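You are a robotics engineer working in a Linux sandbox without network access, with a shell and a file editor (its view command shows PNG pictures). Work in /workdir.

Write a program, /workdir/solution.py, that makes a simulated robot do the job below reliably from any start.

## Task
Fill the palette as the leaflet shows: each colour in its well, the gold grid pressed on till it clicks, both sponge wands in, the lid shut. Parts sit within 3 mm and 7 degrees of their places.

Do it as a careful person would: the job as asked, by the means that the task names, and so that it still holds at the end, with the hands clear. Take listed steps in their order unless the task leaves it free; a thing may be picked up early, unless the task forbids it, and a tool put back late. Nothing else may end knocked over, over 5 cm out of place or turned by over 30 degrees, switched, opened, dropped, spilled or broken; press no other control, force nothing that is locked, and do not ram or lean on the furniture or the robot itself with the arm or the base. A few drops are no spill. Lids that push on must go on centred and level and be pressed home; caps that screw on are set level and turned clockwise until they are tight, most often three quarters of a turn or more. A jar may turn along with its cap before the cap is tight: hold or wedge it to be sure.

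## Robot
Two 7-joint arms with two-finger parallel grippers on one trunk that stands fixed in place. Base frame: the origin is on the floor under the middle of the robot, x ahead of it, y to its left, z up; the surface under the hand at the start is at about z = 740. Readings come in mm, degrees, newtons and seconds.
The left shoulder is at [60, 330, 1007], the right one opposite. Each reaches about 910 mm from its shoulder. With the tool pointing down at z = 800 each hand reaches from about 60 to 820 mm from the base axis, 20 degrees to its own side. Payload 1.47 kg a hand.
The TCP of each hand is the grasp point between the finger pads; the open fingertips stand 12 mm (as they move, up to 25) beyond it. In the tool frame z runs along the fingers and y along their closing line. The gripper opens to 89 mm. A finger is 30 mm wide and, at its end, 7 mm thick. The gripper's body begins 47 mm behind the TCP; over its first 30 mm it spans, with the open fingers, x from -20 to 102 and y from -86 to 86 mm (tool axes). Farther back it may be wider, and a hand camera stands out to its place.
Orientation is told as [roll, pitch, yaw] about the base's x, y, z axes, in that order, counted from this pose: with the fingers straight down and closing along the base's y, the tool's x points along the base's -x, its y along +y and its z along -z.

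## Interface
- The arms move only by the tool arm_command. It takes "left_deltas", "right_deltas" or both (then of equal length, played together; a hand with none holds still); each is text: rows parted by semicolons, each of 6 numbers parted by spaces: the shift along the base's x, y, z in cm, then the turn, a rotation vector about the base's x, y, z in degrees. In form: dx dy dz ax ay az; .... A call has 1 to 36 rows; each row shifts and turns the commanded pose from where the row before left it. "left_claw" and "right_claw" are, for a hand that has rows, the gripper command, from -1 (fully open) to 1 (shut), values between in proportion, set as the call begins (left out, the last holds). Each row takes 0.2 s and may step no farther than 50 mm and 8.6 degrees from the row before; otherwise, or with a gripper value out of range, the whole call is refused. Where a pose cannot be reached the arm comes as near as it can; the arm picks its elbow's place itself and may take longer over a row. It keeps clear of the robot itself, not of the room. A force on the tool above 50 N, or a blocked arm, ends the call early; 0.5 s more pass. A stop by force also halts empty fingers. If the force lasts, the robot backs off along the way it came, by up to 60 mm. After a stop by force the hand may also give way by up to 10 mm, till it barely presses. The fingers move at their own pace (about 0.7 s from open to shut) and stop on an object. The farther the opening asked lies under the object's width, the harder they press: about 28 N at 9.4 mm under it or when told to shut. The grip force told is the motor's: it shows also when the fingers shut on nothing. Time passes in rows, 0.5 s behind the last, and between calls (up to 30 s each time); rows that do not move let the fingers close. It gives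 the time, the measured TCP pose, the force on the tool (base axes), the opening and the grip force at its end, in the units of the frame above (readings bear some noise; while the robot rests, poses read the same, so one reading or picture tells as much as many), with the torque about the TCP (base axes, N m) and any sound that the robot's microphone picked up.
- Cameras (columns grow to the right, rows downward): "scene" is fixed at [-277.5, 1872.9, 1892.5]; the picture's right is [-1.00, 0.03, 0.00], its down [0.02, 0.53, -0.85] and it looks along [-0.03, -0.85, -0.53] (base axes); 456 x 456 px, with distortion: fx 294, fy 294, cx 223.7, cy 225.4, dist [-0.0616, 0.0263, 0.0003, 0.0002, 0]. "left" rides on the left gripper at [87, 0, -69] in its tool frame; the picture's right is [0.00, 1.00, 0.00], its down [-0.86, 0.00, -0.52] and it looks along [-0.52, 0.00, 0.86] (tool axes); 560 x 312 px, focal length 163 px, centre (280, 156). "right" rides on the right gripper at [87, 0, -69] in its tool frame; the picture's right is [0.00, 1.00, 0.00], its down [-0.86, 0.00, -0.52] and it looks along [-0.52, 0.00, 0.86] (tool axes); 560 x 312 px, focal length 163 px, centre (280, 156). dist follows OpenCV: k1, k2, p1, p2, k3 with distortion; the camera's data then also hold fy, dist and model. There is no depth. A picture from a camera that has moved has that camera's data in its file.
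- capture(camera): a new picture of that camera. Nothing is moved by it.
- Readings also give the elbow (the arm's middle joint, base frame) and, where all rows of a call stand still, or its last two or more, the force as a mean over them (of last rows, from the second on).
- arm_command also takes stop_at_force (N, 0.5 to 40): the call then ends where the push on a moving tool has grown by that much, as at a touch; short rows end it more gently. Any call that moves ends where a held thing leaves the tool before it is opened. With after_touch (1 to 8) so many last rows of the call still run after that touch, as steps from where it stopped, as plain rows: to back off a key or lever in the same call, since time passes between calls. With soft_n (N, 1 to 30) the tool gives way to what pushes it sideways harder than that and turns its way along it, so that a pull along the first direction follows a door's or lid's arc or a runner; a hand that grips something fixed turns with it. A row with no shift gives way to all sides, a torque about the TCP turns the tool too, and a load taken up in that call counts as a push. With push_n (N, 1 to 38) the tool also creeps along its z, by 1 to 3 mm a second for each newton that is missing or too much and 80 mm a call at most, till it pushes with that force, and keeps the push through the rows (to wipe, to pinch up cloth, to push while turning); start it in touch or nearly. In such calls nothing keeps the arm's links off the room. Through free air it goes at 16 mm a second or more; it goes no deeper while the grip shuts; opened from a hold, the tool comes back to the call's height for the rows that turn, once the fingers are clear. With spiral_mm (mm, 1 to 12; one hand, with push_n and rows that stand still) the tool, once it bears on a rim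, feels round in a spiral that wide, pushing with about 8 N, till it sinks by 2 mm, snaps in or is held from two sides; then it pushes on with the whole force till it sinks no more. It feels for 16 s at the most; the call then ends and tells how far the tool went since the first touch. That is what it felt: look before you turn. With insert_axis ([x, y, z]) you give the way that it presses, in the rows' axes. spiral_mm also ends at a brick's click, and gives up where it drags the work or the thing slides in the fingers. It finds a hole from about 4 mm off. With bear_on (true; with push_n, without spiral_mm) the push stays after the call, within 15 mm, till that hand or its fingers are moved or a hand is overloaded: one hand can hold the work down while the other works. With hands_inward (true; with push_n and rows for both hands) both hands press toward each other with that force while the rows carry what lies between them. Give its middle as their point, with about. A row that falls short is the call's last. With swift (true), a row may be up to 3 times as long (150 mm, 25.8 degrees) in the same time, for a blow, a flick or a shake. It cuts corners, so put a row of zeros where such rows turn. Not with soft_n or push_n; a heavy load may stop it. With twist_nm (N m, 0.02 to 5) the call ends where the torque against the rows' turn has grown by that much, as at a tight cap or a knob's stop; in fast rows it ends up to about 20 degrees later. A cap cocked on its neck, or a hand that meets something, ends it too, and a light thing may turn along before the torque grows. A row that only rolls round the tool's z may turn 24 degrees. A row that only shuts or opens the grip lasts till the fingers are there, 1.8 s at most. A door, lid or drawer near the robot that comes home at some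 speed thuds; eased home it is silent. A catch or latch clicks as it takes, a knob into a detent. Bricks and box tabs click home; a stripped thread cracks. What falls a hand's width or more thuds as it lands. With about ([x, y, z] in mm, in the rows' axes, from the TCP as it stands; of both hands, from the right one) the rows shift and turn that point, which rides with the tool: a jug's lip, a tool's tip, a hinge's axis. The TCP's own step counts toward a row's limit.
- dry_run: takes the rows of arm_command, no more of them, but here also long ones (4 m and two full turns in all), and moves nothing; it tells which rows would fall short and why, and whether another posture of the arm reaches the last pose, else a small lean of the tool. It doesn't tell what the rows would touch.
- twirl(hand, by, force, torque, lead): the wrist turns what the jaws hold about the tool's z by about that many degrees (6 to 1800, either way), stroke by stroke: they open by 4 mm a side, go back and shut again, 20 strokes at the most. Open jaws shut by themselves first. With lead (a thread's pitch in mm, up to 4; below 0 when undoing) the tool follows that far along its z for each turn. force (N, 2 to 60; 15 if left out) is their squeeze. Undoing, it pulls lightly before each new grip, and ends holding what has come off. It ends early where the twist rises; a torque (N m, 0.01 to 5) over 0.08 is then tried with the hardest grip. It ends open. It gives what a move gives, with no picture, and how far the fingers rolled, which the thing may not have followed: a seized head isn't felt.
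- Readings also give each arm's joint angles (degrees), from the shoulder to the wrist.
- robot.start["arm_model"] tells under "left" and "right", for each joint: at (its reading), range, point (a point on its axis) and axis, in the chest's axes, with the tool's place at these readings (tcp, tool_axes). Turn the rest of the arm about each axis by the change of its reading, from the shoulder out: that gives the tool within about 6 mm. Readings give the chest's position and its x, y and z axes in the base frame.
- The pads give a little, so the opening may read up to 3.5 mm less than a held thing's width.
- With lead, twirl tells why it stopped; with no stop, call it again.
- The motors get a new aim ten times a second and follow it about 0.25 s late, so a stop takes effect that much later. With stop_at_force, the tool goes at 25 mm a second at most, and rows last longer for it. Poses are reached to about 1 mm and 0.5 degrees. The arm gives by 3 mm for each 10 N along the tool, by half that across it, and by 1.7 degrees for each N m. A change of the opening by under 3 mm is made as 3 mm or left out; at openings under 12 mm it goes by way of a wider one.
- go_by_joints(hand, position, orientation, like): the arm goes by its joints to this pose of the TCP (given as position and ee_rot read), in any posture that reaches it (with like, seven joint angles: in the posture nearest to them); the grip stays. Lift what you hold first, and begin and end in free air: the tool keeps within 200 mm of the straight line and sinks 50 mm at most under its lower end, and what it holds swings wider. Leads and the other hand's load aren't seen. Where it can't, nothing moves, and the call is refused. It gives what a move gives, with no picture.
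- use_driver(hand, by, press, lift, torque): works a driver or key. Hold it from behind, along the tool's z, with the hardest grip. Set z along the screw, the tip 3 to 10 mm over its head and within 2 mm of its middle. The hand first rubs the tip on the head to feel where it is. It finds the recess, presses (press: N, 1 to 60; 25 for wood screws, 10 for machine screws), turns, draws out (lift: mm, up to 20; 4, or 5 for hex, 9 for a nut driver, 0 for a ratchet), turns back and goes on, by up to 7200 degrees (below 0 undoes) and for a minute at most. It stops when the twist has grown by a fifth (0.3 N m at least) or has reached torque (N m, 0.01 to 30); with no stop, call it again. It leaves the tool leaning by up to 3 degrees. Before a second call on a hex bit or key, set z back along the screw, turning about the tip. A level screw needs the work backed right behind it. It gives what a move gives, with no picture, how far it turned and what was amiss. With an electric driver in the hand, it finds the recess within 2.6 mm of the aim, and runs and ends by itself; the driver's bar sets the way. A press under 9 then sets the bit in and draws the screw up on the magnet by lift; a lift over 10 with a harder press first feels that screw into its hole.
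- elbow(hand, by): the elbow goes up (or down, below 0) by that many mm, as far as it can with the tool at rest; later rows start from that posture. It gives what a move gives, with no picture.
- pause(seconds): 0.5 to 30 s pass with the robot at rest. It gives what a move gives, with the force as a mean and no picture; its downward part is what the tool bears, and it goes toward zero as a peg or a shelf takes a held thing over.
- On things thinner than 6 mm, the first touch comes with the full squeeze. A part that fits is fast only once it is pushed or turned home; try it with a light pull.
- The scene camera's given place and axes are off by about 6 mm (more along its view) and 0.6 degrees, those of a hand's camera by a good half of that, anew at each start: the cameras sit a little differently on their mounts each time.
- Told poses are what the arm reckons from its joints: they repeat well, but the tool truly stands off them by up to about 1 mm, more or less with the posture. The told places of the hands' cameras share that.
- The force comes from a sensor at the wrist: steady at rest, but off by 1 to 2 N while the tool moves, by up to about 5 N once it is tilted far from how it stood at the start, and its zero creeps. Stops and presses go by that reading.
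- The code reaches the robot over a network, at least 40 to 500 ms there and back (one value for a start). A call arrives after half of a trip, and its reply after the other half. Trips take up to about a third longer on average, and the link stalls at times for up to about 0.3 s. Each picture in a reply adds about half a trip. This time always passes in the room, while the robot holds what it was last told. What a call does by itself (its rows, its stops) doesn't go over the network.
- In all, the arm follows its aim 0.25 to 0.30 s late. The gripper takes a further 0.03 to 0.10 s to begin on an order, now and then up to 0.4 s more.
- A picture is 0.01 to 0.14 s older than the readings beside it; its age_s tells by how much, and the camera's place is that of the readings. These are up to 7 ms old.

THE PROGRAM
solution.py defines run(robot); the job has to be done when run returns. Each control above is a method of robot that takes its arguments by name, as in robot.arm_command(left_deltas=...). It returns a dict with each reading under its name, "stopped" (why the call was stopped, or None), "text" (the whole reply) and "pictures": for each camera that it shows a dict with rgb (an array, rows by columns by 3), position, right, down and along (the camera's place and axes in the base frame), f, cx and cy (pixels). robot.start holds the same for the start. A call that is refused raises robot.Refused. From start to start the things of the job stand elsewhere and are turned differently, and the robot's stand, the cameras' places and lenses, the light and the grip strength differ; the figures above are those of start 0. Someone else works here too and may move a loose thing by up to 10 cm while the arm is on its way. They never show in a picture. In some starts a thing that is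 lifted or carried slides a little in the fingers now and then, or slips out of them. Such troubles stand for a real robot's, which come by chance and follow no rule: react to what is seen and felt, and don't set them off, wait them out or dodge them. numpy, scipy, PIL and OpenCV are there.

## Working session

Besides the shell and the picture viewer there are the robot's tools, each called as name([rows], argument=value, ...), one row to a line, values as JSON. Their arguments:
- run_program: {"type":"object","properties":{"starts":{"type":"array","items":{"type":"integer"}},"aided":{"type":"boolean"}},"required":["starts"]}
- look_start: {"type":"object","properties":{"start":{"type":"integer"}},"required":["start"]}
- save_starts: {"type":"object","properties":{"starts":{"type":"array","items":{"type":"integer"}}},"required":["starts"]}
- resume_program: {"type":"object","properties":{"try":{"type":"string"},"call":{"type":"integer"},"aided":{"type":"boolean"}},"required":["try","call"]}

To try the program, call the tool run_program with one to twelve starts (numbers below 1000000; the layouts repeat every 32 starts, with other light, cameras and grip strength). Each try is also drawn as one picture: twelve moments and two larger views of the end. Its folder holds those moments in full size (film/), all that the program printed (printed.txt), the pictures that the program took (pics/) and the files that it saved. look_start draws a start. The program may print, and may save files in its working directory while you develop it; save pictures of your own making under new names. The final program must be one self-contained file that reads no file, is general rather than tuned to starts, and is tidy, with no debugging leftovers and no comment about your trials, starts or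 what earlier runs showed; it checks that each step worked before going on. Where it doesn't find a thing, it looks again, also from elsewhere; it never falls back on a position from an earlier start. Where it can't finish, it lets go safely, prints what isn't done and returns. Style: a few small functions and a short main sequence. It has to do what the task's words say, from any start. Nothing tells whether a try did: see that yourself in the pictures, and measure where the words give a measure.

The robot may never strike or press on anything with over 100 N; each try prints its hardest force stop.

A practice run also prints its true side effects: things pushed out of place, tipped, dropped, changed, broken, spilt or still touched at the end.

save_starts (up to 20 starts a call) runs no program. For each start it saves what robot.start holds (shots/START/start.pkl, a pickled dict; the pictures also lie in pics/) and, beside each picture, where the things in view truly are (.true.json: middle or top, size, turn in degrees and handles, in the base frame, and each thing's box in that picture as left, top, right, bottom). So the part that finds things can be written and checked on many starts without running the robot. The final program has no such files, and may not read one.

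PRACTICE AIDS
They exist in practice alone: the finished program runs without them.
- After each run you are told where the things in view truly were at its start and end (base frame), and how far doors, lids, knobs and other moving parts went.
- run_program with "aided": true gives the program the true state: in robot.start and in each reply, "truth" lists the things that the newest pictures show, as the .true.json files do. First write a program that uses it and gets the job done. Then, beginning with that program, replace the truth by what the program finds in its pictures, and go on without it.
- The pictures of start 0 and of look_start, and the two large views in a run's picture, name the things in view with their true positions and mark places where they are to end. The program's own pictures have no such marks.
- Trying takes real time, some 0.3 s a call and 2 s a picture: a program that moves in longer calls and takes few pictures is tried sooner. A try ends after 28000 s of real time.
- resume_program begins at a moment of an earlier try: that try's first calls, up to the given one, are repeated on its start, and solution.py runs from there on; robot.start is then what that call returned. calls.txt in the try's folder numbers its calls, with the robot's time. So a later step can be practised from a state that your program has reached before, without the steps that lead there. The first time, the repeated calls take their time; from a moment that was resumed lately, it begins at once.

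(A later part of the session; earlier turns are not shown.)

```bash
cd /workdir && cat src/p4*.py src/p5*.py
```

```text
HOVER, CLEARANCE = 34.0, 15.0
FLAT, ASKEW, FACE_DOWN, UPRIGHT = "flat", "askew", "face down", "upright"


class Grip(NamedTuple):
    """A way to hold a part: where it sits in the tool's axes, the tool's yaw against the part's,
    the tool's lean about its closing line (tilt) and across it (roll), and how awkward all this is."""
    anchor: np.ndarray
    twist: float
    tilt: float = 0.0
    roll: float = 0.0
    cost: float = 0.0

    def pose(self, side, place, rise=0.0):
        """The hand's pose at the part's place, or drawn back from there till it is so much higher."""
        upright = turn(0, 0, place[3] + self.twist)
        lean = upright @ (self.roll, self.tilt, 0) + np.r_[place[4:], 0, 0, 0][:3]
        pose = make_pose(place, place[3] + self.twist, lean)
        pose[:3] += upright @ (rise * np.tan(np.radians(self.tilt)), 0, rise) - axes_of(pose) @ self.anchor
        return for_arm(side, pose)


def at_fingertips(width, depth, tilt=0.0, aside=4.0):
    """Where a point sits in the tool's axes when the fingertips' lowest edge is at a depth under it."""
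    return np.array([-15 * np.sign(tilt), 0, tip_of(width)]) + turn(0, -tilt, 0) @ (aside * np.sign(tilt), 0, -depth)


class Part:
    """A loose part. Its place is None while it is held or lost.

    Its home is given in the case's axes, and so is the lowest level to which the fingertips may bring it there.
    """
    centred_axes = [1]

    def __init__(self, name, home, lowest=-2.0):
        self.name, self.home, self.lowest = name, home, lowest
        self.place, self.lie, self.seated = None, FLAT, False
        self.lost_at, self.searches = None, 0

    def lose(self, near):
        self.place, self.seated, self.lost_at, self.searches = None, False, near[:3], 0

    def found(self, place, lie=FLAT):
        """Takes note of a place whose height was measured. Tells whether there is one."""
        if place is not None:
            bench_height = TABLE - self.spans[2][0]
            level = place[2] < bench_height + 2.5 and np.linalg.norm(place[4:]) < 2
            self.place = np.array([*place[:2], bench_height, place[3]]) if level else place
            self.lie = ASKEW if lie == FLAT and not level else lie
        return place is not None

    def goal(self, case):
        return np.array([*at(case, *self.home[:3]), case[3] + self.home[3]])

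    def is_near(self, place, other, distance, angle):
        return np.linalg.norm(place[:2] - other[:2]) < distance and abs(wrap(place[3] - other[3], self.symmetry)) < angle

    def at_home(self, case):
        goal = self.goal(case)
        return self.is_near(self.place, goal, self.leeway, 7) and abs(self.place[2] - goal[2]) < 4.5

    def fills(self, opening):
        """Whether fingers that were told to squeeze have the part between them."""
        return (self.squeeze + self.width) / 2 < opening < self.width + 2.5

    def load(self, grip):
        """The held part as a block in the tool's axes, once these are turned by the yaw given with it."""
        corners = np.array(list(itertools.product(*self.spans))) @ turn(0, grip.tilt, 0) @ DOWN
        corners += turn(0, 0, self.twists[0]) @ grip.anchor
        return self.twists[0], np.stack([corners.min(0), corners.max(0)], 1).reshape(1, 6)

    def seen_held(self, view, anchor):
        """Where a view shows the held part in the tool's axes. None if it has slid far."""
        return anchor


class Pan(Part):
    symmetry, twists, seat_twists = 90, (0, 90, 180, 270), (0,)
    squeeze, width, release = 20.0, 28.0, 32.0
    found_at, seat_play, leeway = TABLE + PAN_HEIGHT, 3.0, 4.0
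    STEEP = 60

    def __init__(self, colour, well):
        super().__init__(f"{colour} pan", (*well, 4, 0))
        self.colour = colour

    @property
    def spans(self):
        return (-14, 14), (-14, 14), (-28 if self.lie == UPRIGHT else -PAN_HEIGHT, 0)

    @property
    def approach(self):
        return 38.0 if self.lie == ASKEW else 44.0

    def grips(self):
        if self.lie == UPRIGHT:
            return [Grip(at_fingertips(self.width, 12.0), twist, cost=twist / 6) for twist in (0, 180)]
        steep = [Grip(at_fingertips(self.width, 6.8, self.STEEP, 5.0), twist, self.STEEP) for twist in self.twists]
        plain = [Grip(at_fingertips(self.width, 6.0 if tilt else 5.8, tilt), twist + skew, tilt, 0, abs(tilt) + 2 * abs(skew))
                 for tilt in (0, 15, -15, 25, -25, 35, -35, 45) for skew in (0, 12, -12) for twist in self.twists]
        return plain + steep * (self.lie == FACE_DOWN)

    def seen_in(self, view, case, height):
        return list(find_pans(view, case, [self.colour], height).values())

    def seen_held(self, view, anchor):
        shift = colour_ends(view, view.tcp + view.tool @ (anchor + (13, 0, 0)), view.tool[:, 0], 8)
        return None if shift is None or abs(shift) > 2.8 else anchor + (shift - np.clip(shift / 2, -0.6, 0.6), 0, 0)

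    def search(self, views, near, allowed):
        marks = [likeness(view.tone, self.colour) for view in views]
        return self.found(sweep(views, marks, near, allowed, oblong_pattern(13.5, 13.5), 23, range(0, 90, 6), 0.25))

    def search_upset(self, views, near, allowed):
        coloured, grey = [likeness(view.tone, self.colour) for view in views], [greyness(view.tone) for view in views]
        return (self.found(find_upright(views, coloured, near, allowed), UPRIGHT)
                or self.found(sweep(views, grey, near, allowed, oblong_pattern(14, 14), 23, range(0, 90, 6), 0.06), FACE_DOWN))


class Grid(Part):
    """Held by a crossing of its bars, with a finger in each of two openings that meet there."""
    spans, symmetry, twists, seat_twists = ((-61, 61), (-61, 61), (-8, 0)), 90, (45, 135, 225, 315), (45, 135, 225, 315)
    approach, squeeze, width, release = 46.7, 32.0, 40.7, 46.7
    found_at, seat_play, leeway = TABLE + 8, 2.0, 4.5
    centred_axes = [0, 1]

    def grips(self):
        return [Grip(at_fingertips(self.width, 5.3) + (0, side, 0), twist) for side in (-26.9, 26.9) for twist in self.twists]

    def seen_in(self, view, case, height):
        place = find_grid([view], case, height)
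        return [] if place is None else [place]

    def search(self, views, near, allowed):
        marks = [likeness(view.tone, "gold") for view in views]
        place = sweep(views, marks, near, allowed, grid_pattern, 110, range(0, 90, 3), 0.2, 4)
        return place is not None and self.found(fit_edges(views, place, GRID_EDGES, GOLDNESS, level=False))


class Wand(Part):
    spans, symmetry, twists, seat_twists = ((-44, 44), (-4, 4), (-5, 4)), 180, (0, 180), (0, 180)
    squeeze, width, release = 0.0, 5.8, 10.0
    found_at, seat_play, leeway = TABLE + 15, 12.0, 3.5

    @property
    def approach(self):
        return 16.0 if self.lie == ASKEW else 28.0

    def grips(self):
        leans = [(0, roll) for roll in (0, 12, -12, 24, -24, 34, -34)] + [(tilt, 0) for tilt in (20, -20, 35, -35)]
        return [Grip(at_fingertips(self.width, depth + 3 * bool(tilt), tilt), twist, tilt, roll, abs(tilt) + abs(roll) + cost)
                for tilt, roll in leans for depth, cost in ((3.8, 0), (2.2, 8)) for twist in self.twists]

    def seen_in(self, view, case, height):
        return find_wands(view, case, height)

    def seen_held(self, view, anchor):
        shift = colour_ends(view, view.tcp + view.tool @ (anchor + (27.4, 0, -2.5)), view.tool[:, 0], 1.5)
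        return None if shift is None or abs(shift) > 6 else anchor + (shift - np.clip(shift / 2, -0.8, 0.8), 0, 0)

    def search(self, views, near, allowed):
        marks = [likeness(view.tone, "handle") for view in views]
        return self.found(sweep(views, marks, near, allowed, oblong_pattern(27.4, 3), 33, range(0, 180, 4), 0.2))
FLOOR = [block(np.array([500, 0, TABLE, 0]), (-600, 600), (-900, 900), (-40, 0))]


class Bench:
    """What is known of the things on the bench, and the ways between them."""

    def __init__(self, hands, case):
        self.hands, self.case = hands, case
        self.active, self.wanted = None, None
        self.lid = LID_OPEN
        self.leaflet = np.array([*at(case, 208, 0, -12), case[3]])
        self.pans = [Pan(colour, well) for colour, well in zip(COLOURS, WELLS)]
        self.grid = Grid("gold grid", (-0.6, 0, 9, 0))
        self.wands = [Wand("inner wand", (-70, 0, 2.5, 90), 8.3), Wand("outer wand", (-84.3, 0, 2.5, 90), 3.0)]
        self.parts = [*self.pans, self.grid, *self.wands]
        self.rest = []
        self.shunned = []
        hands["right"].arm.elbow_bound = case[1] - 270

    def tall_things(self, lid=None):
        """The lid, the leaflet, the row of bottles and the wall, as boxes."""
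        hinge = np.array([*at(self.case, *HINGE), self.case[3]])
        return [block(hinge, (-LID_LENGTH - 3, 4), (-64, 64), (-2, 5), turn(0, self.lid if lid is None else lid, 0)),
                block(self.leaflet, (-6, 100), (-330, 330), (0, 320), turn(0, 27, 0)),
                block(self.case, (-215, 115), (345, 560), (-12, 82)),
                block(self.case, (-400, 500), (-500, -415), (-12, 900))]

    def rest_boxes(self):
        return [block(wand, (-44, 44), (-18, 18), (-15, 3)) for wand in self.rest]

    def low_things(self, but=None):
        """The case in its nest, the wands' rest and the parts, as boxes."""
        spans = [((-109, 84), (-85, 85), (-12, -6)), ((-104, 72), (-70, 70), (-12, 0)), ((-95, -61), (-61, 61), (0, 8))]
        on_rest = isinstance(but, Wand) and but.place is not None and but.place[2] > TABLE + 12
        return ([block(self.case, *span) for span in spans] + ([] if on_rest else self.rest_boxes())
                + [block(part.place, *part.spans) for part in self.parts if part is not but and part.place is not None])

    def heard(self, sound):
        return any(sound in hand.sounds for hand in self.hands.values())

    def all_things(self):
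        return FLOOR + self.tall_things() + self.low_things()

    def pose(self, x, y, height, yaw, lean=(0.0, 0.0)):
        """A pose given in the case's axes, at a height over the bench."""
        return make_pose([*at(self.case, x, y)[:2], TABLE + height], self.case[3] + yaw, lean)

    def detours(self, start, goal):
        """Ways from a pose to another, the shortest first: straight, round the case, over the lid."""
        spots = [start[:3], goal[:3]] + [at(self.case, x, y) for x in (-130, -40, 120) for y in (-190, 0, 190)]
        ways = [[goal]]
        for height in (max(start[2], goal[2]), TABLE + 140, TABLE + 235):
            ends = [make_pose([*pose[:2], max(height, pose[2])], pose[3], pose[4:]) for pose in (start, goal)]
            ways.append([*ends, goal])
            for spot in spots:
                first, last = (make_pose([*spot[:2], height], pose[3], pose[4:]) for pose in (start, goal))
                ways += [[ends[0], *middle, ends[1], goal] for middle in ([first], [last], [first, last])]
        for side in (-170, 170):
            first, last = (pose + (0, self.case[1] + side - pose[1], 0, 0, 0, 0) for pose in (start, goal))
            ways += [[first, goal], [last, goal], [first, last, goal]]
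        return sorted(ways, key=lambda way: sum(np.linalg.norm(step[:3]) + abs(step[3]) + 10 * step.any()
                                                for step in np.diff([start, *way], axis=0)))

    def way(self, hand, goal, opening=None):
        """The rows of a way to a pose that keeps clear of things and within the arm's reach, or None."""
        boxes, ends = self.all_things(), np.array([hand.aim, goal])
        room, slack = hand.room(ends, boxes, opening) - 1.5, min(8.0, posture(hand.side, hand.aim)[1] - 2)
        ways = self.detours(hand.aim, goal) if gaps(goal, hand.blocks(opening), self.tall_things())[0] > 0 else []
        for margin, stride in ((12.0, 30.0 if hand.load else 45.0), (2.5, 15.0)):
            for way in ways:
                poses = along([hand.aim, *way], 15)
                needed = np.min(room + 0.2 * np.linalg.norm(poses[:, None, :3] - ends[:, :3], axis=-1), 1)
                if within_reach(hand.side, poses[1:], slack).all() and np.all(hand.room(poses, boxes, opening) > np.minimum(needed, margin)):
                    return along([hand.aim, *way], stride)
        return None

    def fly(self, hand, goal, opening=None):
        """Takes a hand to a pose, and minds its elbow on the way."""
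        poses = self.way(hand, for_arm(hand.side, goal), opening)
        if poses is None:
            raise Trouble(f"no clear way for the {hand.side} hand")
        while len(poses):
            if hand.good_for(poses) < len(poses) and hand.room(hand.aim, self.all_things())[0] > 18:
                hand.swivel(poses)
            count = max(hand.good_for(poses), 3)
            hand.follow(poses[:count], opening, 48.0)
            poses = poses[count:]

    def park(self, hand):
        spot = np.array([340, 480 if hand.side == "left" else self.case[1] - 260, TABLE + 280])
        self.fly(hand, make_pose(spot, middle_yaw(hand.side, spot) + (-100 if hand.side == "left" else 100)))

    def travel(self, hand, goal, opening=None):
        """Takes a hand to a pose, with the other one out of its way."""
        if hand is not self.active:
            self.park(self.hands["left" if hand.side == "right" else "right"])
            self.active = hand
        self.fly(hand, goal, opening)

    def sightings(self, part, view, height):
        """The places in a view that may be this part's, being no other part's."""
        taken = [other.place for other in self.parts if other is not part and other.place is not None
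                 and type(other) is type(part)]
        return [place for place in part.seen_in(view, self.case, height)
                if all(np.linalg.norm(place[:2] - other[:2]) > 9 for other in taken)]

    def locate(self, part, views):
        """Takes a part to lie flat where the most views show it so. Tells whether any does."""
        seen = [(view.eye, place) for view in views for place in self.sightings(part, view, part.found_at)]
        groups = [[ray for ray in seen if np.linalg.norm(ray[1][:2] - place[:2]) < 22] for _, place in seen]
        if groups:
            part.place, part.lie = min(max(groups, key=len), key=lambda ray: np.linalg.norm(ray[1][:3] - ray[0]))[1], FLAT
        return bool(groups)

    def stops_round(self, point):
        """Poses from which the working hand's camera sees a point from four sides."""
        hand, stops = self.active, []
        for yaw in middle_yaw(hand.side, point) + np.array([-135, -45, 45, 135]):
            poses = np.array([make_pose(at(np.array([*point[:2], TABLE + height, yaw]), ahead), yaw)
                              for height in (100, 150, 200, 250) for ahead in (0, -60, 60)])
            good = within_reach(hand.side, poses) & (hand.room(poses, self.all_things(), OPEN) > 12)
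            stops += [(hand.side, pose) for pose in poses[good][:1]]
        return stops

    def vacant(self, lookalikes, points):
        """Which points are on the bench and off some parts, or off its openings if one is the grid."""
        places = [at(part.place, *spot) for part in lookalikes if part.place is not None
                  for spot in (WELLS if part is self.grid else [(0, 0)])]
        return np.all([on_bench(self.case, points)]
                      + [np.linalg.norm(points[..., :2] - place[:2], axis=-1) > 9 for place in places], 0)

    def note_pans(self, view):
        """Takes note of loose pans that a view shows somewhere new."""
        loose = {pan.colour: pan for pan in self.pans if not pan.seated and pan.place is not None and pan.lie == FLAT}
        for colour, place in find_pans(view, self.case, list(loose)).items():
            if all(np.linalg.norm(place[:2] - pan.place[:2]) > 12 for pan in loose.values()):
                loose[colour].place = place

    def remeasure(self, views):
        """Follows the case, which has some play in its nest: by its own edges, or by the grid on it."""
        rise, edges, quality = (8, GRID_EDGES, GOLDNESS) if self.grid.seated else (0, CASE_EDGES, DARKNESS)
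        place = fit_edges(views, self.case + (0, 0, rise, 0), edges, quality)
        if place is not None:
            self.case = place - (0, 0, rise, 0)

    def workable(self, hand, part, place, grips, tall, low):
        """The grips with which a hand can work at a place, the best first, each with its cost there.

        The hand has to keep off tall things. Its fingers may meet low ones as they creep down, at a high cost.
        """
        poses = np.array([[grip.pose(hand.side, place, rise) for grip in grips] for rise in (0, CLEARANCE, HOVER)])
        blocks = hand_blocks(part.approach)
        span, slack, crook = posture(hand.side, poses)
        clear = np.min([gaps(row, blocks, boxes) for row, boxes in zip(poses, (tall, tall + low, tall + low))], 0)
        room = np.minimum(clear, gaps(poses[0], blocks, tall + low))
        possible = within_reach(hand.side, poses).all(0) & (clear > 2.5) & (gaps(poses[0], blocks, FLOOR) > 1)
        crossing = poses[0, :, 1] * (-1 if hand.side == "left" else 1)
        costs = (np.interp(room, (-20, 2.4, 2.5, 10), (600, 160, 22, 0)) + 0.5 * np.maximum(25 - slack.min(0), 0)
                 + np.maximum(span.max(0) - 625, 0) + 5 * np.maximum(15 - crook.min(0), 0) + 0.4 * np.maximum(crossing - 150, 0))
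        for side, pose in self.shunned:
            costs += 80 * (side == hand.side) * (np.abs(poses[2] - pose).max(1) < 20)
        options = [(cost + grip.cost, grip) for cost, grip, good in zip(costs, grips, possible) if good]
        return sorted(options, key=lambda option: option[0])

    def sequels(self, hand, part, place, grip):
        """How a part taken with a grip can be set down where it is wanted, as (cost, grip, place).

        That is in its home; or, for a pan that lies face down, on its edge on the same spot.
        """
        if part.lie == FACE_DOWN:
            grips = [grip._replace(tilt=grip.tilt - 90)] * (grip.tilt == Pan.STEEP)
            goal, low = np.array([*place[:2], TABLE + 14, place[3]]), self.low_things(part)
        else:
            grips = [Grip(grip.anchor, twist) for twist in part.seat_twists if not grip.tilt]
            goal, low = part.goal(self.case), []
        options = self.workable(hand, part, goal, grips, self.tall_things(LID_OPEN), low) if grips else []
        yaw = grip.pose(hand.side, place)[3]
        return [(cost + abs(put.pose(hand.side, goal)[3] - yaw) / 12, put, goal) for cost, put in options if cost < 160]

    def hidden(self, part):
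        """Whether a part lies so close behind the open lid that no good grip gets at it."""
        x, y, _ = in_local(self.case, part.place)
        if x < HINGE[0] or abs(y) > 110:
            return False
        things = self.tall_things(LID_OPEN), self.low_things(part)
        return not any(cost < 32 for hand in self.hands.values()
                       for cost, _ in self.workable(hand, part, part.place, part.grips(), *things))

    def picks(self, part, place):
        """Ways to take a part from a place, the best first, as (hand, grip, sequel's grip, sequel's place)."""
        options, things = [], (self.tall_things(), self.low_things(part))
        for hand in self.hands.values():
            for cost, grip in self.workable(hand, part, place, part.grips(), *things):
                aside = (90 + abs(grip.tilt) / 2, None, None)
                more, *sequel = min(self.sequels(hand, part, place, grip), key=lambda way: way[0], default=aside)
                options.append((cost + more + 12 * (hand is not self.active), hand, grip, *sequel))
        return [option[1:] for option in sorted(options, key=lambda option: option[0])]

    def free_spot(self, hand, part, grip):
        """A clear place on the bench where a hand can lay a part and a plain grip take it again, and the grip there."""
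        reach = part.spans[0][1] * 1.42 + (30 if part.lie in (FACE_DOWN, UPRIGHT) else 12)
        spots = [np.array([*at(self.case, x, y)[:2], TABLE - part.spans[2][0], self.case[3]])
                 for x in np.arange(reach - 245, 41, 24) for y in range(-288, 289, 24)]
        tall, low = self.tall_things(), self.low_things(part) + self.rest_boxes()
        room = gaps([make_pose(spot, spot[3]) for spot in spots], np.array([[-reach, reach, -reach, reach, -50, 0]]), tall + low)
        middle = (hand.aim[:3] + at(self.case, -200)) / 2
        grips = [Grip(grip.anchor, twist, grip.tilt) for twist in part.twists]
        for spot in sorted(itertools.compress(spots, room > 0), key=lambda spot: np.linalg.norm(spot[:3] - middle)):
            options = self.workable(hand, part, spot + (0, 0, 4, 0), grips, tall + low, [])
            if options and any(put and not pick.cost for _, pick, put, _ in self.picks(part, spot)[:3]):
                for _, put in sorted(options, key=lambda pair: pair[0] + abs(pair[1].pose(hand.side, spot)[3] - hand.aim[3]) / 12):
                    if self.way(hand, put.pose(hand.side, spot, HOVER)) is not None:
                        return put, spot
        raise Trouble(f"no free spot for the {part.name}")
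```

```bash
cd /workdir && cat src/p6*.py
```

```text
OVER_CASE = ("right", (25, 0, 90, 0))
STOPS = ([("left", stop) for stop in ((-110, 190, 200, 20), (20, 170, 220, 180), (-90, 180, 150, 100), (-20, 170, 120, 10))]
         + [("right", stop) for stop in ((-90, -20, 210, -260), (40, -100, 220, -180), (-110, -60, 170, -100),
                                         (-20, -190, 200, -20), (-130, 0, 110, -10, (0, 15)), (0, 0, 90, 0))])


def find_case(robot, hands):
    views = [hand.view_of(robot.start) for hand in hands.values()]
    right = hands["right"]
    for change in ((0, 70, 0, -30, 0, 0), (80, 0, 0, 30, 0, 0), (-120, 0, 0, 20, 0, 0), (0, 0, -40, -50, 0, 0)):
        case = spot_case(views)
        if case is not None:
            return case
        right.follow([right.aim + change])
        views.append(right.look())
    raise Stuck("the palette is not to be found")


def tour(bench, stops):
    """The views from those stops (a side, and a pose or its terms in the case's axes) that the hands can get to."""
    views = []
    for side, stop in stops:
        try:
            bench.travel(bench.hands[side], bench.pose(*stop) if isinstance(stop, tuple) else stop, OPEN)
            views.append(bench.hands[side].look())
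        except Trouble as trouble:
            print(trouble)
    return views


def survey(bench):
    """Looks the bench over from all sides, calibrates the cameras and finds the things."""
    views = []
    for side, hand in bench.hands.items():
        own = tour(bench, [stop for stop in STOPS if stop[0] == side])
        hand.mount = calibrate(own, [find_pans(view, bench.case) for view in own])
        views += own
    case = spot_case(views)
    case = None if case is None else fit_edges(views[-6:], case, CASE_EDGES, DARKNESS)
    if case is None:
        raise Trouble("the palette can't be measured")
    bench.case, bench.leaflet = case, find_leaflet(views, case)
    for part in bench.parts:
        bench.locate(part, views)
    bench.rest = [wand.place for wand in bench.wands if wand.place is not None]
    return True


def look_for(bench, part):
    """Looks for a part from all round where it was lost, then from all over the bench, each time a little elsewhere."""
    near = bench.case if part.lost_at is None else part.lost_at
    near = at(np.array([*near[:3], 100 * part.searches]), 90 * (part.searches > 0))
    part.searches += 1
    views = tour(bench, bench.stops_round(near))
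    if views and part.search(views, near, partial(bench.vacant, bench.wands if part in bench.wands else [])):
        return
    if bench.locate(part, tour(bench, STOPS)):
        return
    pale = partial(bench.vacant, [bench.grid, bench.pans[0]])
    if not (views and part in bench.pans and part.search_upset(views, near, pale)):
        raise Trouble(f"the {part.name} is not to be found")


def sight(bench, hand, part, distance, angle):
    """Where the hand's camera shows a part, if that is within a distance and an angle of its place. Else None."""
    view = hand.look()
    bench.note_pans(view)
    for seen in bench.sightings(part, view, part.place[2]):
        if part.is_near(seen, part.place, distance, angle):
            return np.array([*seen[:3], part.place[3] + wrap(seen[3] - part.place[3], part.symmetry)])
    return None


def reach_down(hand, part, grip, place):
    """Lowers the open fingers round a part. Where it lies on the bench, they feel that and take their depth from it."""
    low = grip.pose(hand.side, place)
    spare = gaps(low, hand_blocks(part.approach), FLOOR)[0]
    low[2] -= 2 * (part.lie == ASKEW)
    grounded = spare < 4 and part.lie != ASKEW
    hand.follow([grip.pose(hand.side, place, CLEARANCE)], stride=12.0)
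    if hand.touch(low - (0, 0, grounded * (spare + 5), 0, 0, 0), 4.0):
        above = hand.pose()[2] - low[2]
        if above > (3 if part.lie == FLAT else 7):
            raise Trouble(f"the fingers can't get down to the {part.name}")
        low[2] += above + (spare if grounded and above < 3 - spare else 0.7)
    hand.settle(low)


def take(bench, part):
    """Picks a part up. Gives the hand, and the grip and the place to go on with (None if it has to be laid aside)."""
    for hand, grip, put, goal in bench.picks(part, part.place):
        hover = grip.pose(hand.side, part.place, HOVER)
        if bench.way(hand, hover, part.approach) is not None:
            break
    else:
        raise Trouble(f"there is no way to grip the {part.name}")
    bench.shunned.append((hand.side, hover))
    bench.travel(hand, hover, part.approach)
    place = sight(bench, hand, part, 7.0, 10.0) if part.lie == FLAT else part.place
    if place is None:
        raise Trouble(f"the {part.name} is not where it was")
    reach_down(hand, part, grip, place)
    if not part.fills(hand.grip(part.squeeze)):
        raise Trouble(f"the fingers missed the {part.name}")
    anchor = (place[:3] - hand.read("position")) @ hand.tool()
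    anchor[part.centred_axes] = grip.anchor[part.centred_axes]
    hand.load, part.place = (part, grip._replace(anchor=anchor)), None
    hand.follow([grip.pose(hand.side, place, HOVER)], stride=12.0)
    bench.shunned.pop()
    return hand, put and put._replace(anchor=anchor), goal


def release(hand, grip, place):
    """Lets the held part go at a place and draws the hand back."""
    part, hand.load = hand.load[0], None
    part.place, part.lie = place, FLAT if part.lie == ASKEW else part.lie
    hand.grip(part.release)
    hand.follow([hand.aim + grip.pose(hand.side, place, HOVER) - grip.pose(hand.side, place)], stride=12.0)


def set_down(bench, hand, grip, spot):
    bench.fly(hand, grip.pose(hand.side, spot, HOVER))
    hand.touch(grip.pose(hand.side, spot, -5.0))
    release(hand, grip, spot)


def tip_over(bench, hand, pan):
    """Pushes the pan that the hand has just stood on its edge over onto its back."""
    middle = np.array([*pan.place[:2], TABLE + 20 + tip_of(0), hand.aim[3]])
    start, end = (make_pose(at(middle, x), middle[3]) for x in (38, 4))
    bench.fly(hand, start + (0, 0, HOVER, 0, 0, 0), 0.0)
    if not hand.touch(for_arm(hand.side, start)):
        hand.play(between(hand.aim, hand.aim + end - start, 2.0), stop_at_force=4.0)
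    hand.draw_back(HOVER)
    pan.lose(pan.place)


def lay_aside(bench, hand):
    """Lays the held part on a clear spot of the bench, from where it can be taken anew."""
    part = hand.load[0]
    set_down(bench, hand, *bench.free_spot(hand, *hand.load))
    if part.lie == UPRIGHT:
        tip_over(bench, hand, part)


def lower_home(bench, hand, part, grip):
    """Lowers the held part into its home, and feels round for that if the part bears on something first."""
    goal = part.goal(bench.case)
    hand.settle(grip.pose(hand.side, goal, CLEARANCE))
    low = grip.pose(hand.side, goal)
    hand.touch(make_pose([*low[:2], bench.case[2] + part.lowest + tip_of(part.width)], low[3]))
    for feels_left in (3, 2, 1, 0):
        if hand.pose()[2] < low[2] + part.seat_play:
            return
        if feels_left:
            hand.play([hand.aim] * 3, push_n=6.0, spiral_mm=4.0)
    raise Trouble(f"the {part.name} does not go in")


def seat(bench, hand, grip):
    """Carries the held part to its home, lets it go there and checks how it sits."""
    part = hand.load[0]
    bench.fly(hand, grip.pose(hand.side, part.goal(bench.case), HOVER))
    hand.follow([grip.pose(hand.side, part.goal(bench.case), CLEARANCE)], stride=12.0)
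    view = hand.look()
    anchor = part.seen_held(view, grip.anchor)
    if anchor is None or not part.fills(hand.opening()):
        raise Trouble(f"the {part.name} has moved in the fingers")
    if part in bench.pans:
        bench.remeasure([view])
    grip = grip._replace(anchor=anchor)
    lower_home(bench, hand, part, grip)
    release(hand, grip, part.goal(bench.case))
    hand.grip(part.approach)
    if sight(bench, hand, part, part.leeway, 5.0) is None:
        raise Trouble(f"the {part.name} does not sit right")
    part.seated = True


def press(bench, x, y, height, force):
    """Presses shut fingertips on what should stand so high over the case's top. Gives how much higher it does."""
    hand = bench.hands["right"]
    low = bench.pose(x, y, CASE_TOP - TABLE + height + tip_of(0), 0)
    bench.travel(hand, low + (0, 0, HOVER, 0, 0, 0), 0.0)
    hand.follow([low + (0, 0, 10, 0, 0, 0)], stride=12.0)
    hand.touch(low - (0, 0, 4, 0, 0, 0))
    hand.play([hand.aim] * 16, push_n=force)
    excess = hand.pose()[2] - low[2]
    hand.draw_back(HOVER)
    return excess


def lid_pose(bench, angle, behind, depth):
    """The right hand's pose with the lid's edge so deep between its fingers, and its middle so far behind the edge."""
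    lean = turn(0, 0, bench.case[3]) @ (0, -20, 0)
    offset = turn(*lean) @ turn(0, 0, bench.case[3]) @ (behind, 0, tip_of(24) - depth)
    return for_arm("right", make_pose(lid_edge(bench.case, angle) + offset, bench.case[3] - 90, lean))


def astride(bench, angle, push=0, depth=12.0):
    """The pose astride the standing lid: clear of it (push 0), drawing it on (-1) or pushing it back (1)."""
    slant = 12 * np.tan(np.radians(max(angle - 70, 0)))
    return lid_pose(bench, angle, {0: -slant / 2, -1: -10, 1: 10 - slant}[push], depth)


def over_lid(bench):
    """Takes the right hand over the lid's edge and measures how far the lid stands open."""
    hand = bench.hands["right"]
    for _ in range(2):
        bench.travel(hand, astride(bench, bench.lid, 0, -30.0), 24.0)
        angle = lid_angle(hand.look(), bench.case)
        if angle is not None and abs(angle - bench.lid) < 3:
            return hand
        bench.lid = angle or LID_OPEN + LID_UPRIGHT - bench.lid
    raise Trouble("the lid is not where it should be")


def swing_lid(bench, angle):
    """Sets the open lid upright, to get at what lies behind it, or leans it back again."""
    if abs(bench.lid - angle) < 5:
        return
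    hand, push = over_lid(bench), np.sign(angle - bench.lid)
    end = min(angle, LID_OPEN - 1)
    poses = [astride(bench, bench.lid), *(astride(bench, step, push) for step in np.linspace(bench.lid, end, 5)),
             astride(bench, end), astride(bench, end, 0, -30.0)]
    hand.prepare(poses)
    bench.lid = end
    hand.follow(poses, stride=6.0)
    over_lid(bench)


def shut_lid(bench):
    """Draws the lid on till it tips, eases it down on the front finger and lets it click shut."""
    hand = bench.hands["right"]
    if bench.lid and not bench.heard("click"):
        over_lid(bench)
        drawing = [astride(bench, bench.lid), *(astride(bench, step, -1) for step in np.linspace(bench.lid, 75, 5)),
                   lid_pose(bench, 65, 10, 12), lid_pose(bench, 55, 10, 12)]
        easing = [lid_pose(bench, angle, 21, depth + 1.4)
                  for angle, depth in ((55, 12), (45, 12), (35, 12), (25, 11), (15, 9), (10, 7), (5, 5), (2, 3), (0, 0))]
        hand.prepare(drawing + easing)
        hand.follow(drawing, stride=8.0)
        bench.lid = 0.0
        hand.follow(easing, 45.0, 5.0)
        hand.follow([easing[-1] - (8, 0, 0, 0, 0, 0)], stride=2.0)
        hand.follow([hand.aim + (0, 0, 50, 0, 0, 0)])
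    bench.lid = 0.0
    if not bench.heard("click"):
        press(bench, -80, 0, 11.5, 12.0)
    return bench.heard("click")


def find_again(bench, part):
    """Finds a lost part. One that is in its home stays there; a pan has to feel so too."""
    look_for(bench, part)
    if part.lie == ASKEW and part.at_home(bench.case) and (part not in bench.pans or press(bench, *part.home[:3], 5.0) < 2):
        part.place, part.lie, part.seated = part.goal(bench.case), FLAT, True


def move(bench, part):
    """Takes a part to its home if it can go there in one grip, else to where that is easier."""
    hidden = bench.hidden(part)
    swing_lid(bench, LID_UPRIGHT if hidden else LID_OPEN)
    bench.wanted, lie = part, part.lie
    hand, grip, goal = take(bench, part)
    if hidden or grip is None or lie in (ASKEW, UPRIGHT):
        lay_aside(bench, hand)
    elif lie == FACE_DOWN:
        set_down(bench, hand, grip, goal)
        tip_over(bench, hand, part)
    else:
        seat(bench, hand, grip)
    bench.wanted = None


def advance(bench, part):
    """Does the next thing that brings a part nearer to its home. Tells whether it is there.

    Whatever part has fallen, or lies close behind the lid, is seen to first.
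    """
    loose = [other for other in bench.parts if not other.seated]
    lost = [other for other in loose if other.place is None and (other is part or other.lost_at is not None)]
    if lost:
        find_again(bench, lost[0])
    elif not part.seated:
        known = [other for other in loose if other.place is not None]
        move(bench, [*(other for other in known if other.lie != FLAT), *filter(bench.hidden, known), part][0])
    return part.seated


def check_pans(bench):
    """Measures the case anew, and takes any pan for lost that is not seen in its well."""
    for view in tour(bench, [OVER_CASE]):
        bench.remeasure([view])
        for pan in bench.pans:
            goal = pan.goal(bench.case)
            if not any(pan.is_near(place, goal, pan.leeway, 7) for place in pan.seen_in(view, bench.case, goal[2])):
                pan.lose(goal)


def fit_grid(bench):
    """Lays the grid over the pans and presses on its middle bars till it clicks. If it doesn't, takes it off again."""
    if not bench.grid.seated:
        check_pans(bench)
    for part in (*bench.pans, bench.grid):
        persist(bench, advance, part)
    for x, force in ((-19, 30.0), (19, 34.0), (-19, 38.0)):
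        if not bench.heard("snap"):
            press(bench, x, 0, 9.0, force)
    if bench.heard("snap"):
        bench.remeasure(tour(bench, [OVER_CASE]))
        return True
    bench.grid.lose(bench.case)
    look_for(bench, bench.grid)
    move(bench, bench.grid)
    return False


def recover(bench):
    """After a trouble, gets the hand clear and empty. A part that it does not hold has to be looked for."""
    hand, part = bench.active, bench.wanted
    if hand is None:
        return
    if part is not None and not (hand.load and part.fills(hand.grip(part.squeeze))):
        part.lose(hand.aim if part.place is None else part.place)
        hand.load, bench.wanted = None, None
        hand.grip(max(hand.opening() + 4, part.release))
    hand.draw_back(np.clip(HOVER - hand.room(hand.aim, bench.all_things())[0], 1, HOVER))
    if hand.load:
        lay_aside(bench, hand)
    bench.wanted = None


def persist(bench, step, *arguments, tries=24):
    """Repeats a step till it tells that it is done. After a trouble it recovers first."""
    troubled = False
    for _ in range(tries):
        try:
            if troubled:
                recover(bench)
            troubled = False
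            if step(bench, *arguments):
                return
        except Trouble as trouble:
            print(trouble)
            troubled = True
    raise Stuck("a step failed again and again")


def withdraw(bench):
    """Takes the working hand away. What it still holds is let down where it is."""
    hand = bench.active
    if hand.load:
        hand.touch(make_pose([*hand.aim[:2], TABLE], hand.aim[3], hand.aim[4:]))
        hand.grip(hand.load[0].release)
        hand.load = None
        hand.draw_back(HOVER)
    bench.park(hand)
    return True


def run(robot):
    hands, bench = {side: Hand(robot, side) for side in SHOULDERS}, None
    try:
        bench = Bench(hands, find_case(robot, hands))
        persist(bench, survey, tries=2)
        for pan in bench.pans:
            persist(bench, advance, pan)
        persist(bench, fit_grid, tries=4)
        for wand in bench.wands:
            persist(bench, advance, wand)
        persist(bench, shut_lid, tries=5)
    except (Stuck, Trouble) as reason:
        left = [f"the {part.name} is not in" for part in bench.parts if not part.seated] if bench else ["no part is in"]
        print(f"Not done, as {reason}:", ", ".join([*left, "the lid is not shut."]))
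    if bench and bench.active:
        with suppress(Stuck):
            persist(bench, withdraw, tries=3)
```

```bash
cd /workdir && cat tools/sub.py tools/dv.py tools/devsol.py tools/stagesol.py tools/stage.py tools/spy.py tools/plan0.py tools/t30.py tools/t32.py tools/lf.py; ls; ls runs* | tail -30
```

```text
def sub(f,*pairs):
    f='/workdir/src/'+f; p=open(f).read()
    for a,b in zip(pairs[::2],pairs[1::2]):
        assert a in p,(f,a); p=p.replace(a,b)
    open(f,'w').write(p)
def cut(f,start,end,new):
    f='/workdir/src/'+f; p=open(f).read(); a=p.index(start); b=p.index(end,a) if end else len(p)
    open(f,'w').write(p[:a]+new+p[b:])
import sys,pickle,glob,os; sys.path[:0]=['/workdir','/workdir/tools']
import numpy as np,cv2
def build():
    s='\n\n'.join(open(f).read().rstrip('\n')+'\n' for f in sorted(glob.glob('/workdir/src/p*.py')))
    open('/workdir/core.py','w').write(s)
build()
from core import *
from truth import truth
def pkl_view(f,mount=np.zeros(6)):
    p=pickle.load(open(f,'rb')); v=View(p,p['tcp'],p['R'],p['w'],np.array(mount,float)); v.truth=p.get('truth'); return v
def start_views(s):
    d=pickle.load(open(f'/workdir/shots/{s}/start.pkl','rb'))
    return [View(d['pictures'][h],np.array(d[h+'_position']),Rotation.from_euler('xyz',d[h+'_ee_rot'],degrees=True).as_matrix()@DOWN,d[h+'_grip_width']) for h in('left','right')]
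def sheet(out,ims,cols,sc=1,labels=None):
    h=max(i.shape[0] for i in ims);w=max(i.shape[1] for i in ims);o=[]
    for k,i in enumerate(ims):
        i=np.clip(i,0,255).astype(np.uint8)
        if i.ndim==2:i=np.dstack([i]*3)
        b=np.zeros((h,w,3),np.uint8);b[:i.shape[0],:i.shape[1]]=i
        b=cv2.resize(b,None,fx=sc,fy=sc,interpolation=cv2.INTER_CUBIC if sc>=1 else cv2.INTER_AREA)
        if labels: cv2.putText(b,str(labels[k]),(3,14),0,.5,(255,255,0),1)
        o.append(b)
    while len(o)%cols:o.append(o[0]*0)
    cv2.imwrite(out,np.vstack([np.hstack(o[i:i+cols]) for i in range(0,len(o),cols)])[...,::-1])
def case_true(s):
    for t in truth(s%32):
        c=t['centre']
        if t['name']=='palette case': return np.array([c[0]+13.5,c[1]])
    for t in truth(s%32):
        c=t['centre']
        if t['name']=='palette lid': return np.array([c[0]-109+13.5,c[1]])
        if t['name']=='balm stick': return np.array([c[0]+176+13.5,c[1]-370])
from rec import load
ORDER='cream yellow orange pink red brown green blue purple'.split()
TOURLOGS=[f'/workdir/runs/014_start{s}/log.pkl' for s in(4,7,15,17,25,26,29)]+[f'/workdir/runs/016_start{s}/log.pkl' for s in(0,8,11,21,28,47)]
def view_of(r,h,mount=np.zeros(6)):
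    v=View(r['pictures'][h],np.array(r[h+'_position']),Rotation.from_euler('xyz',r[h+'_ee_rot'],degrees=True).as_matrix()@DOWN,r[h+'_grip_width'],mount); v.side=h; v.truth=r.get('truth'); return v
def views_in(L,only=None):
    V=[]
    for n,(k,a,r) in enumerate(L):
        if 'right_position' in r: last=r
        if k=='capture' and (only is None or n in only): V.append(view_of({**last,**r},a['camera'])); V[-1].call=n
    return V
def tour(f):
    L=load(f); V=views_in(L)
    T={}
    for k,a,r in L:
        for t in r.get('truth',[]):
            n=t['name'].split()[0] if 'pan' in t['name'] else t['name']
            if n=='sponge wand':
                n='wand0' if 'wand0' not in T or np.allclose(T['wand0']['centre'],t['centre'],atol=3) else 'wand1'
            T.setdefault(n,t)
    return V,T,L[0][2]
import sys,time; sys.path[:0]=['/workdir','/workdir/tools']
import core, numpy as np
from rec import Rec
import spy
def run(robot):
    robot=Rec(robot); spy.install(core,robot)
    core.run(robot)
import sys,time; sys.path[:0]=['/workdir','/workdir/tools']
import core, numpy as np
from rec import Rec
import spy, stage
def run(robot):
    robot=Rec(robot); spy.install(core,robot); stage.install(core,robot,dict(Pan=0.5,Grid=1,Wand=0.7),8,0.5)
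    core.run(robot)
"""dev: stages drops of held parts, to exercise the recovery"""
import numpy as np
def install(core,robot,chance,most=8,flip=0.0):
    from core import Trouble,Hand,Bench,along,make_pose,at,for_arm,TABLE
    rng=np.random.default_rng(int(abs(robot.start['right_position'][0])*10+abs(robot.start['left_position'][1])*1000)+int(robot.start['pictures']['left']['rgb'][100,100].sum()))
    seat=core.seat; n=[0]; done={}
    def s2(bench,hand,grip):
        part=hand.load[0]; kind=type(part).__name__
        if n[0]<most and done.get(part.name,0)<1 and rng.random()<chance[kind]:
            done[part.name]=1; n[0]+=1
            spots=[at(bench.case,rng.uniform(-110,60),rng.uniform(-100,100))]*4
            if kind=='Grid': spots=[at(bench.case,rng.uniform(-130,-10),rng.uniform(-140,140))]
            if kind=='Pan':
                spots+=[at(bench.grid.place,*rng.uniform(-65,65,2))]*2+[at(bench.rest[0],*rng.uniform(-40,40,2))]
                spots+=[at(p.place,*rng.uniform(-20,20,2)) for p in bench.pans if p.place is not None and not p.seated][:1]
            spot=spots[rng.integers(len(spots))]
            goal=hand.aim.copy(); goal[:2]=spot[:2]; goal[2]=TABLE+rng.uniform(70,100)
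            for k in range(20):
                g=goal.copy(); g[3]+=rng.uniform(-60,60)*(1+k/5); g[4:]=rng.uniform(-1,1,2)*(25 if kind=='Pan' else 4)*(rng.random()<flip)
                g=for_arm(hand.side,g)
                if hand.room(g,bench.all_things(),part.approach+10)[0]>8 and bench.way(hand,g) is not None:
                    bench.fly(hand,g); hand.grip(part.approach+4)
                    core.print('STAGED drop',part.name,g.round())
                    raise Trouble('staged')
        return seat(bench,hand,grip)
    core.seat=s2
"""dev: notes in trace.txt on entering the steps, and truth comparisons"""
import numpy as np,time,builtins
def install(core,robot):
    t=robot.t
    def note(*a): print('#',*a,file=t,flush=True)
    def pr(*a): builtins.print(f'[{robot.n}]',*a); note('PRINT',*a)
    core.print=pr
    def fmt(x):
        if isinstance(x,np.ndarray): return str(x.round(1).tolist())
        if isinstance(x,core.Grip): return f'G({fmt(x.anchor)},{x.twist},{x.tilt},{x.roll})'
        if isinstance(x,core.Part): return f'{x.name}@{fmt(x.place)}'
        if isinstance(x,core.Hand): return x.side
        if isinstance(x,(tuple,list)): return '('+','.join(map(fmt,x))+')'
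        if isinstance(x,(core.Bench,core.View)): return '.'
        if isinstance(x,float): return f'{x:.2f}'
        return str(x)
    def wrapf(owner,name,extra=None):
        f=getattr(owner,name)
        def g(*a,**k):
            note('>',name,*map(fmt,a)); t0=time.process_time()
            r=f(*a,**k); note('<',name,fmt(r),extra(*a) if extra else '',f'cpu {time.process_time()-t0:.1f}'); return r
        setattr(owner,name,g)
    for n in 'sight take release lay_aside lower_home seat press over_lid shut_lid recover lid_angle tip_over set_down check_pans'.split(): wrapf(core,n)
    wrapf(core,'look_for',lambda b,p:fmt(p)+' '+p.lie)
    wrapf(core,'survey',lambda b:fmt([b.case,b.leaflet,*b.parts]))
    wrapf(core.Bench,'remeasure',lambda b,*a:fmt(b.case))
    for c in(core.Pan,core.Wand): wrapf(c,'seen_held')
from dv import *
import time
class Fake:
    def __init__(s,st): s.start=st
def bench_for(s):
    st=pickle.load(open(f'/workdir/shots/{s}/start.pkl','rb')); r=Fake(st)
    H={h:Hand(r,h) for h in('left','right')}
    b=Bench(H,np.array([*case_true(s),752,0.])); T=truth(s); w=[]
    for t in T:
        c=t['centre']
        for p in b.pans:
            if t['name'].startswith(p.name.split()[0]+' col'): p.place=np.array([c[0],c[1],748,t['yaw']],float)
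        if t['name']=='gold grid': b.grid.place=np.array([c[0],c[1],748,t['yaw']],float)
        if t['name']=='sponge wand': w.append(np.array([*c,t['yaw']+90],float))
    for a,p in zip(b.wands,w): a.place=p
    b.rest=w; b.leaflet[0]=max(b.case[0]+214,max(p.place[0] for p in b.pans if p.place is not None)+45)
    for h in H.values():
        spot=np.array([340,480 if h.side=='left' else b.case[1]-260,1020]); h.aim=make_pose(spot,middle_yaw(h.side,spot)+(-100 if h.side=='left' else 100))
    return b
if __name__=='__main__':
  for s in map(int,sys.argv[1:]) if sys.argv[1:] else range(32):
    b=bench_for(s); out=[]; t0=time.time(); b.active=b.hands['right']
    hid=[p for p in b.pans if p.place is not None and b.hidden(p)]
    for n,p in enumerate(hid+b.parts):
        if p.place is None: continue
        b.lid=LID_UPRIGHT if n<len(hid) else 111
        for k in range(1 if n<len(hid) else 2):
            for h,g,seat,_ in b.picks(p,p.place):
                if b.way(h,g.pose(h.side,p.place,HOVER),p.approach) is not None: break
            else: out.append(f'NONE {p.name} {in_local(b.case,p.place)[:2].round()}'); break
            if n<len(hid): seat=None; out.append('*')
            b.active=h; h.aim=g.pose(h.side,p.place,HOVER); h.load=(p,g); h.reply={**h.reply,h.side+'_grip_width':p.width}
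            gp=gaps(g.pose(h.side,p.place),hand_blocks(p.approach),b.tall_things())[0]
            tag=h.side[0].upper()+(f'[{p.name[:3]} {in_local(b.case,p.place)[:2].round().astype(int)} t{g.tilt} r{g.roll} s{wrap(g.twist-p.twists[0],90):.0f} g{gp:.0f}{"" if seat else " relay"}]' if g.cost or not seat else '')
            goal=p.goal(b.case)
            if not seat:
                try: put,goal=b.free_spot(h,p,g)
                except Trouble as e: out.append(tag+str(e)); h.load=None; break
            else: put=seat
            p.place=None
            if b.way(h,put.pose(h.side,goal,HOVER)) is None: tag+='NOWAY'
            h.aim=put.pose(h.side,goal,HOVER); h.load=None; p.place=goal; out.append(tag)
            if seat: p.seated=True; break
    print(s,''.join(out),round(time.time()-t0),flush=True)
from dv import *
from t21 import mounts_of
import time,re
np.set_printoptions(precision=1,suppress=True,linewidth=200)
CASES=[('024_start1',169,177,(501,-176),(479,-221)),('024_start1',324,332,(530,-170),(479,-221)),('024_start1',364,372,(506,-195),(479,-221)),('024_start2',370,380,(741,-192),(785,-195)),('024_start2',458,480,(444,-140),(444,-141)),('024_start4',258,266,(496,-131),(514,-119)),('024_start4',300,308,(510,-120),(508,-124))]
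def data():
    for run,a,b,P,T in CASES:
        L=load(f'/workdir/runs/{run}/log.pkl'); M,case=mounts_of(L)
        V=[v for v in views_in(L) if a<=v.call<=b][:4]
        for v in V: v.set_mount(M[v.side])
        yield run,V,case,np.array(P),np.array(T)
if __name__=='__main__':
  ims=[]
  for run,V,case,P,T in data():
    m=[greyness(v.tone) for v in V]; pts=mesh(np.array([*P,750,0]),143,143,1)
    ims.append((merged(V,m,pts)+0.5)*340)
    res=[]
    for h in range(746,771,2):
        pts=mesh(np.array([*P,h,0]),143,143,1); mm=merged(V,m,pts)
        near=np.linalg.norm(pts[...,:2]-T,axis=-1)<10; ok=on_bench(case,pts)&(np.linalg.norm(pts[...,:2]-at(case,38,38)[:2],axis=-1)>9+abs(h-756))
        res.append([best_match(mm,pts,oblong_pattern(14,14),range(0,90,6),23,k) for k in(near,ok&~near)])
    print(run,len(V),*[(round(float(f),3),p) for f,p in (max((r[i] for r in res),key=lambda r:r[0]) for i in(0,1))])
  sheet('view/a.png',ims,4,1.3)
from dv import *
from t21 import mounts_of
ims=[]
for run,a,b,P,c in(('024_start1',242,252,(748,-67),'brown'),('024_start4',697,707,(729,-62),'brown')):
    L=load(f'/workdir/runs/{run}/log.pkl'); M,case=mounts_of(L)
    V=[v for v in views_in(L) if a<=v.call<=b][:4]
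    for v in V:
        v.set_mount(M[v.side]); im=v.rgb.copy(); m=likeness(v.tone,c)>0.3; im[m]=(0,255,255)
        cv2.circle(im,tuple(v.project(np.array([*P,756.])).astype(int).tolist()),10,(255,0,0),1); ims.append(im)
sheet('view/a.png',ims,4,0.7)
"""look_for results against the truth"""
import sys,glob,re; sys.path[:0]=['/workdir/tools']
from rec import load
import numpy as np
for run in sys.argv[1:]:
    L=load(f'/workdir/runs/{run}/log.pkl'); T=open(f'/workdir/runs/{run}/trace.txt').read().split('\n'); n=0; print(run)
    for l in T:
        if re.match(r'\d+ ',l): n=int(l.split()[0])
        if l.startswith('# > look_for'): n0=n
        if l.startswith('# PRINT') and 'staged' not in l: print('   ',n,l[8:70].split('[')[0])
        m=re.match(r'# < take \((\w+)',l)
        if l.startswith('# > tip_over'): print('   ',n,'tip over')
        m=re.match(r'# < look_for None (\w+) (\w+)@(\[.*\]) (.*) cpu (.*)',l)
        if m:
            key={'pan':m[1]+' col','grid':'gold grid','wand':'sponge'}[m[2]]; p=np.array(eval(m[3]))
            c=[t for k,a,r in L[n0+3:n+1] for t in r.get('truth',[]) if t['name'].startswith(key)]
            t=min(c[::-1],key=lambda t:np.linalg.norm(np.array(t['centre'])-p[:3])//20) if c else None
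            print(f' {n0}-{n}',m[1],m[2],m[3],m[4],'| true',t and (t['centre'],t['yaw'],t.get('tilt')))
__pycache__
core.py
core_v1.py
dev.py
pics
runs
shots
solution.py
src
src_v1
start0
tools
view
016_start47
016_start8
017_start1
018_start1
019_start1
020_start0
020_start2
020_start22
020_start27
021_start22
022_start2
022_start22
022_start4
022_start8
023_start101
023_start105
023_start106
023_start113
023_start116
023_start117
023_start120
023_start122
023_start124
023_start125
023_start127
023_start99
024_start1
024_start2
024_start22
024_start4
```

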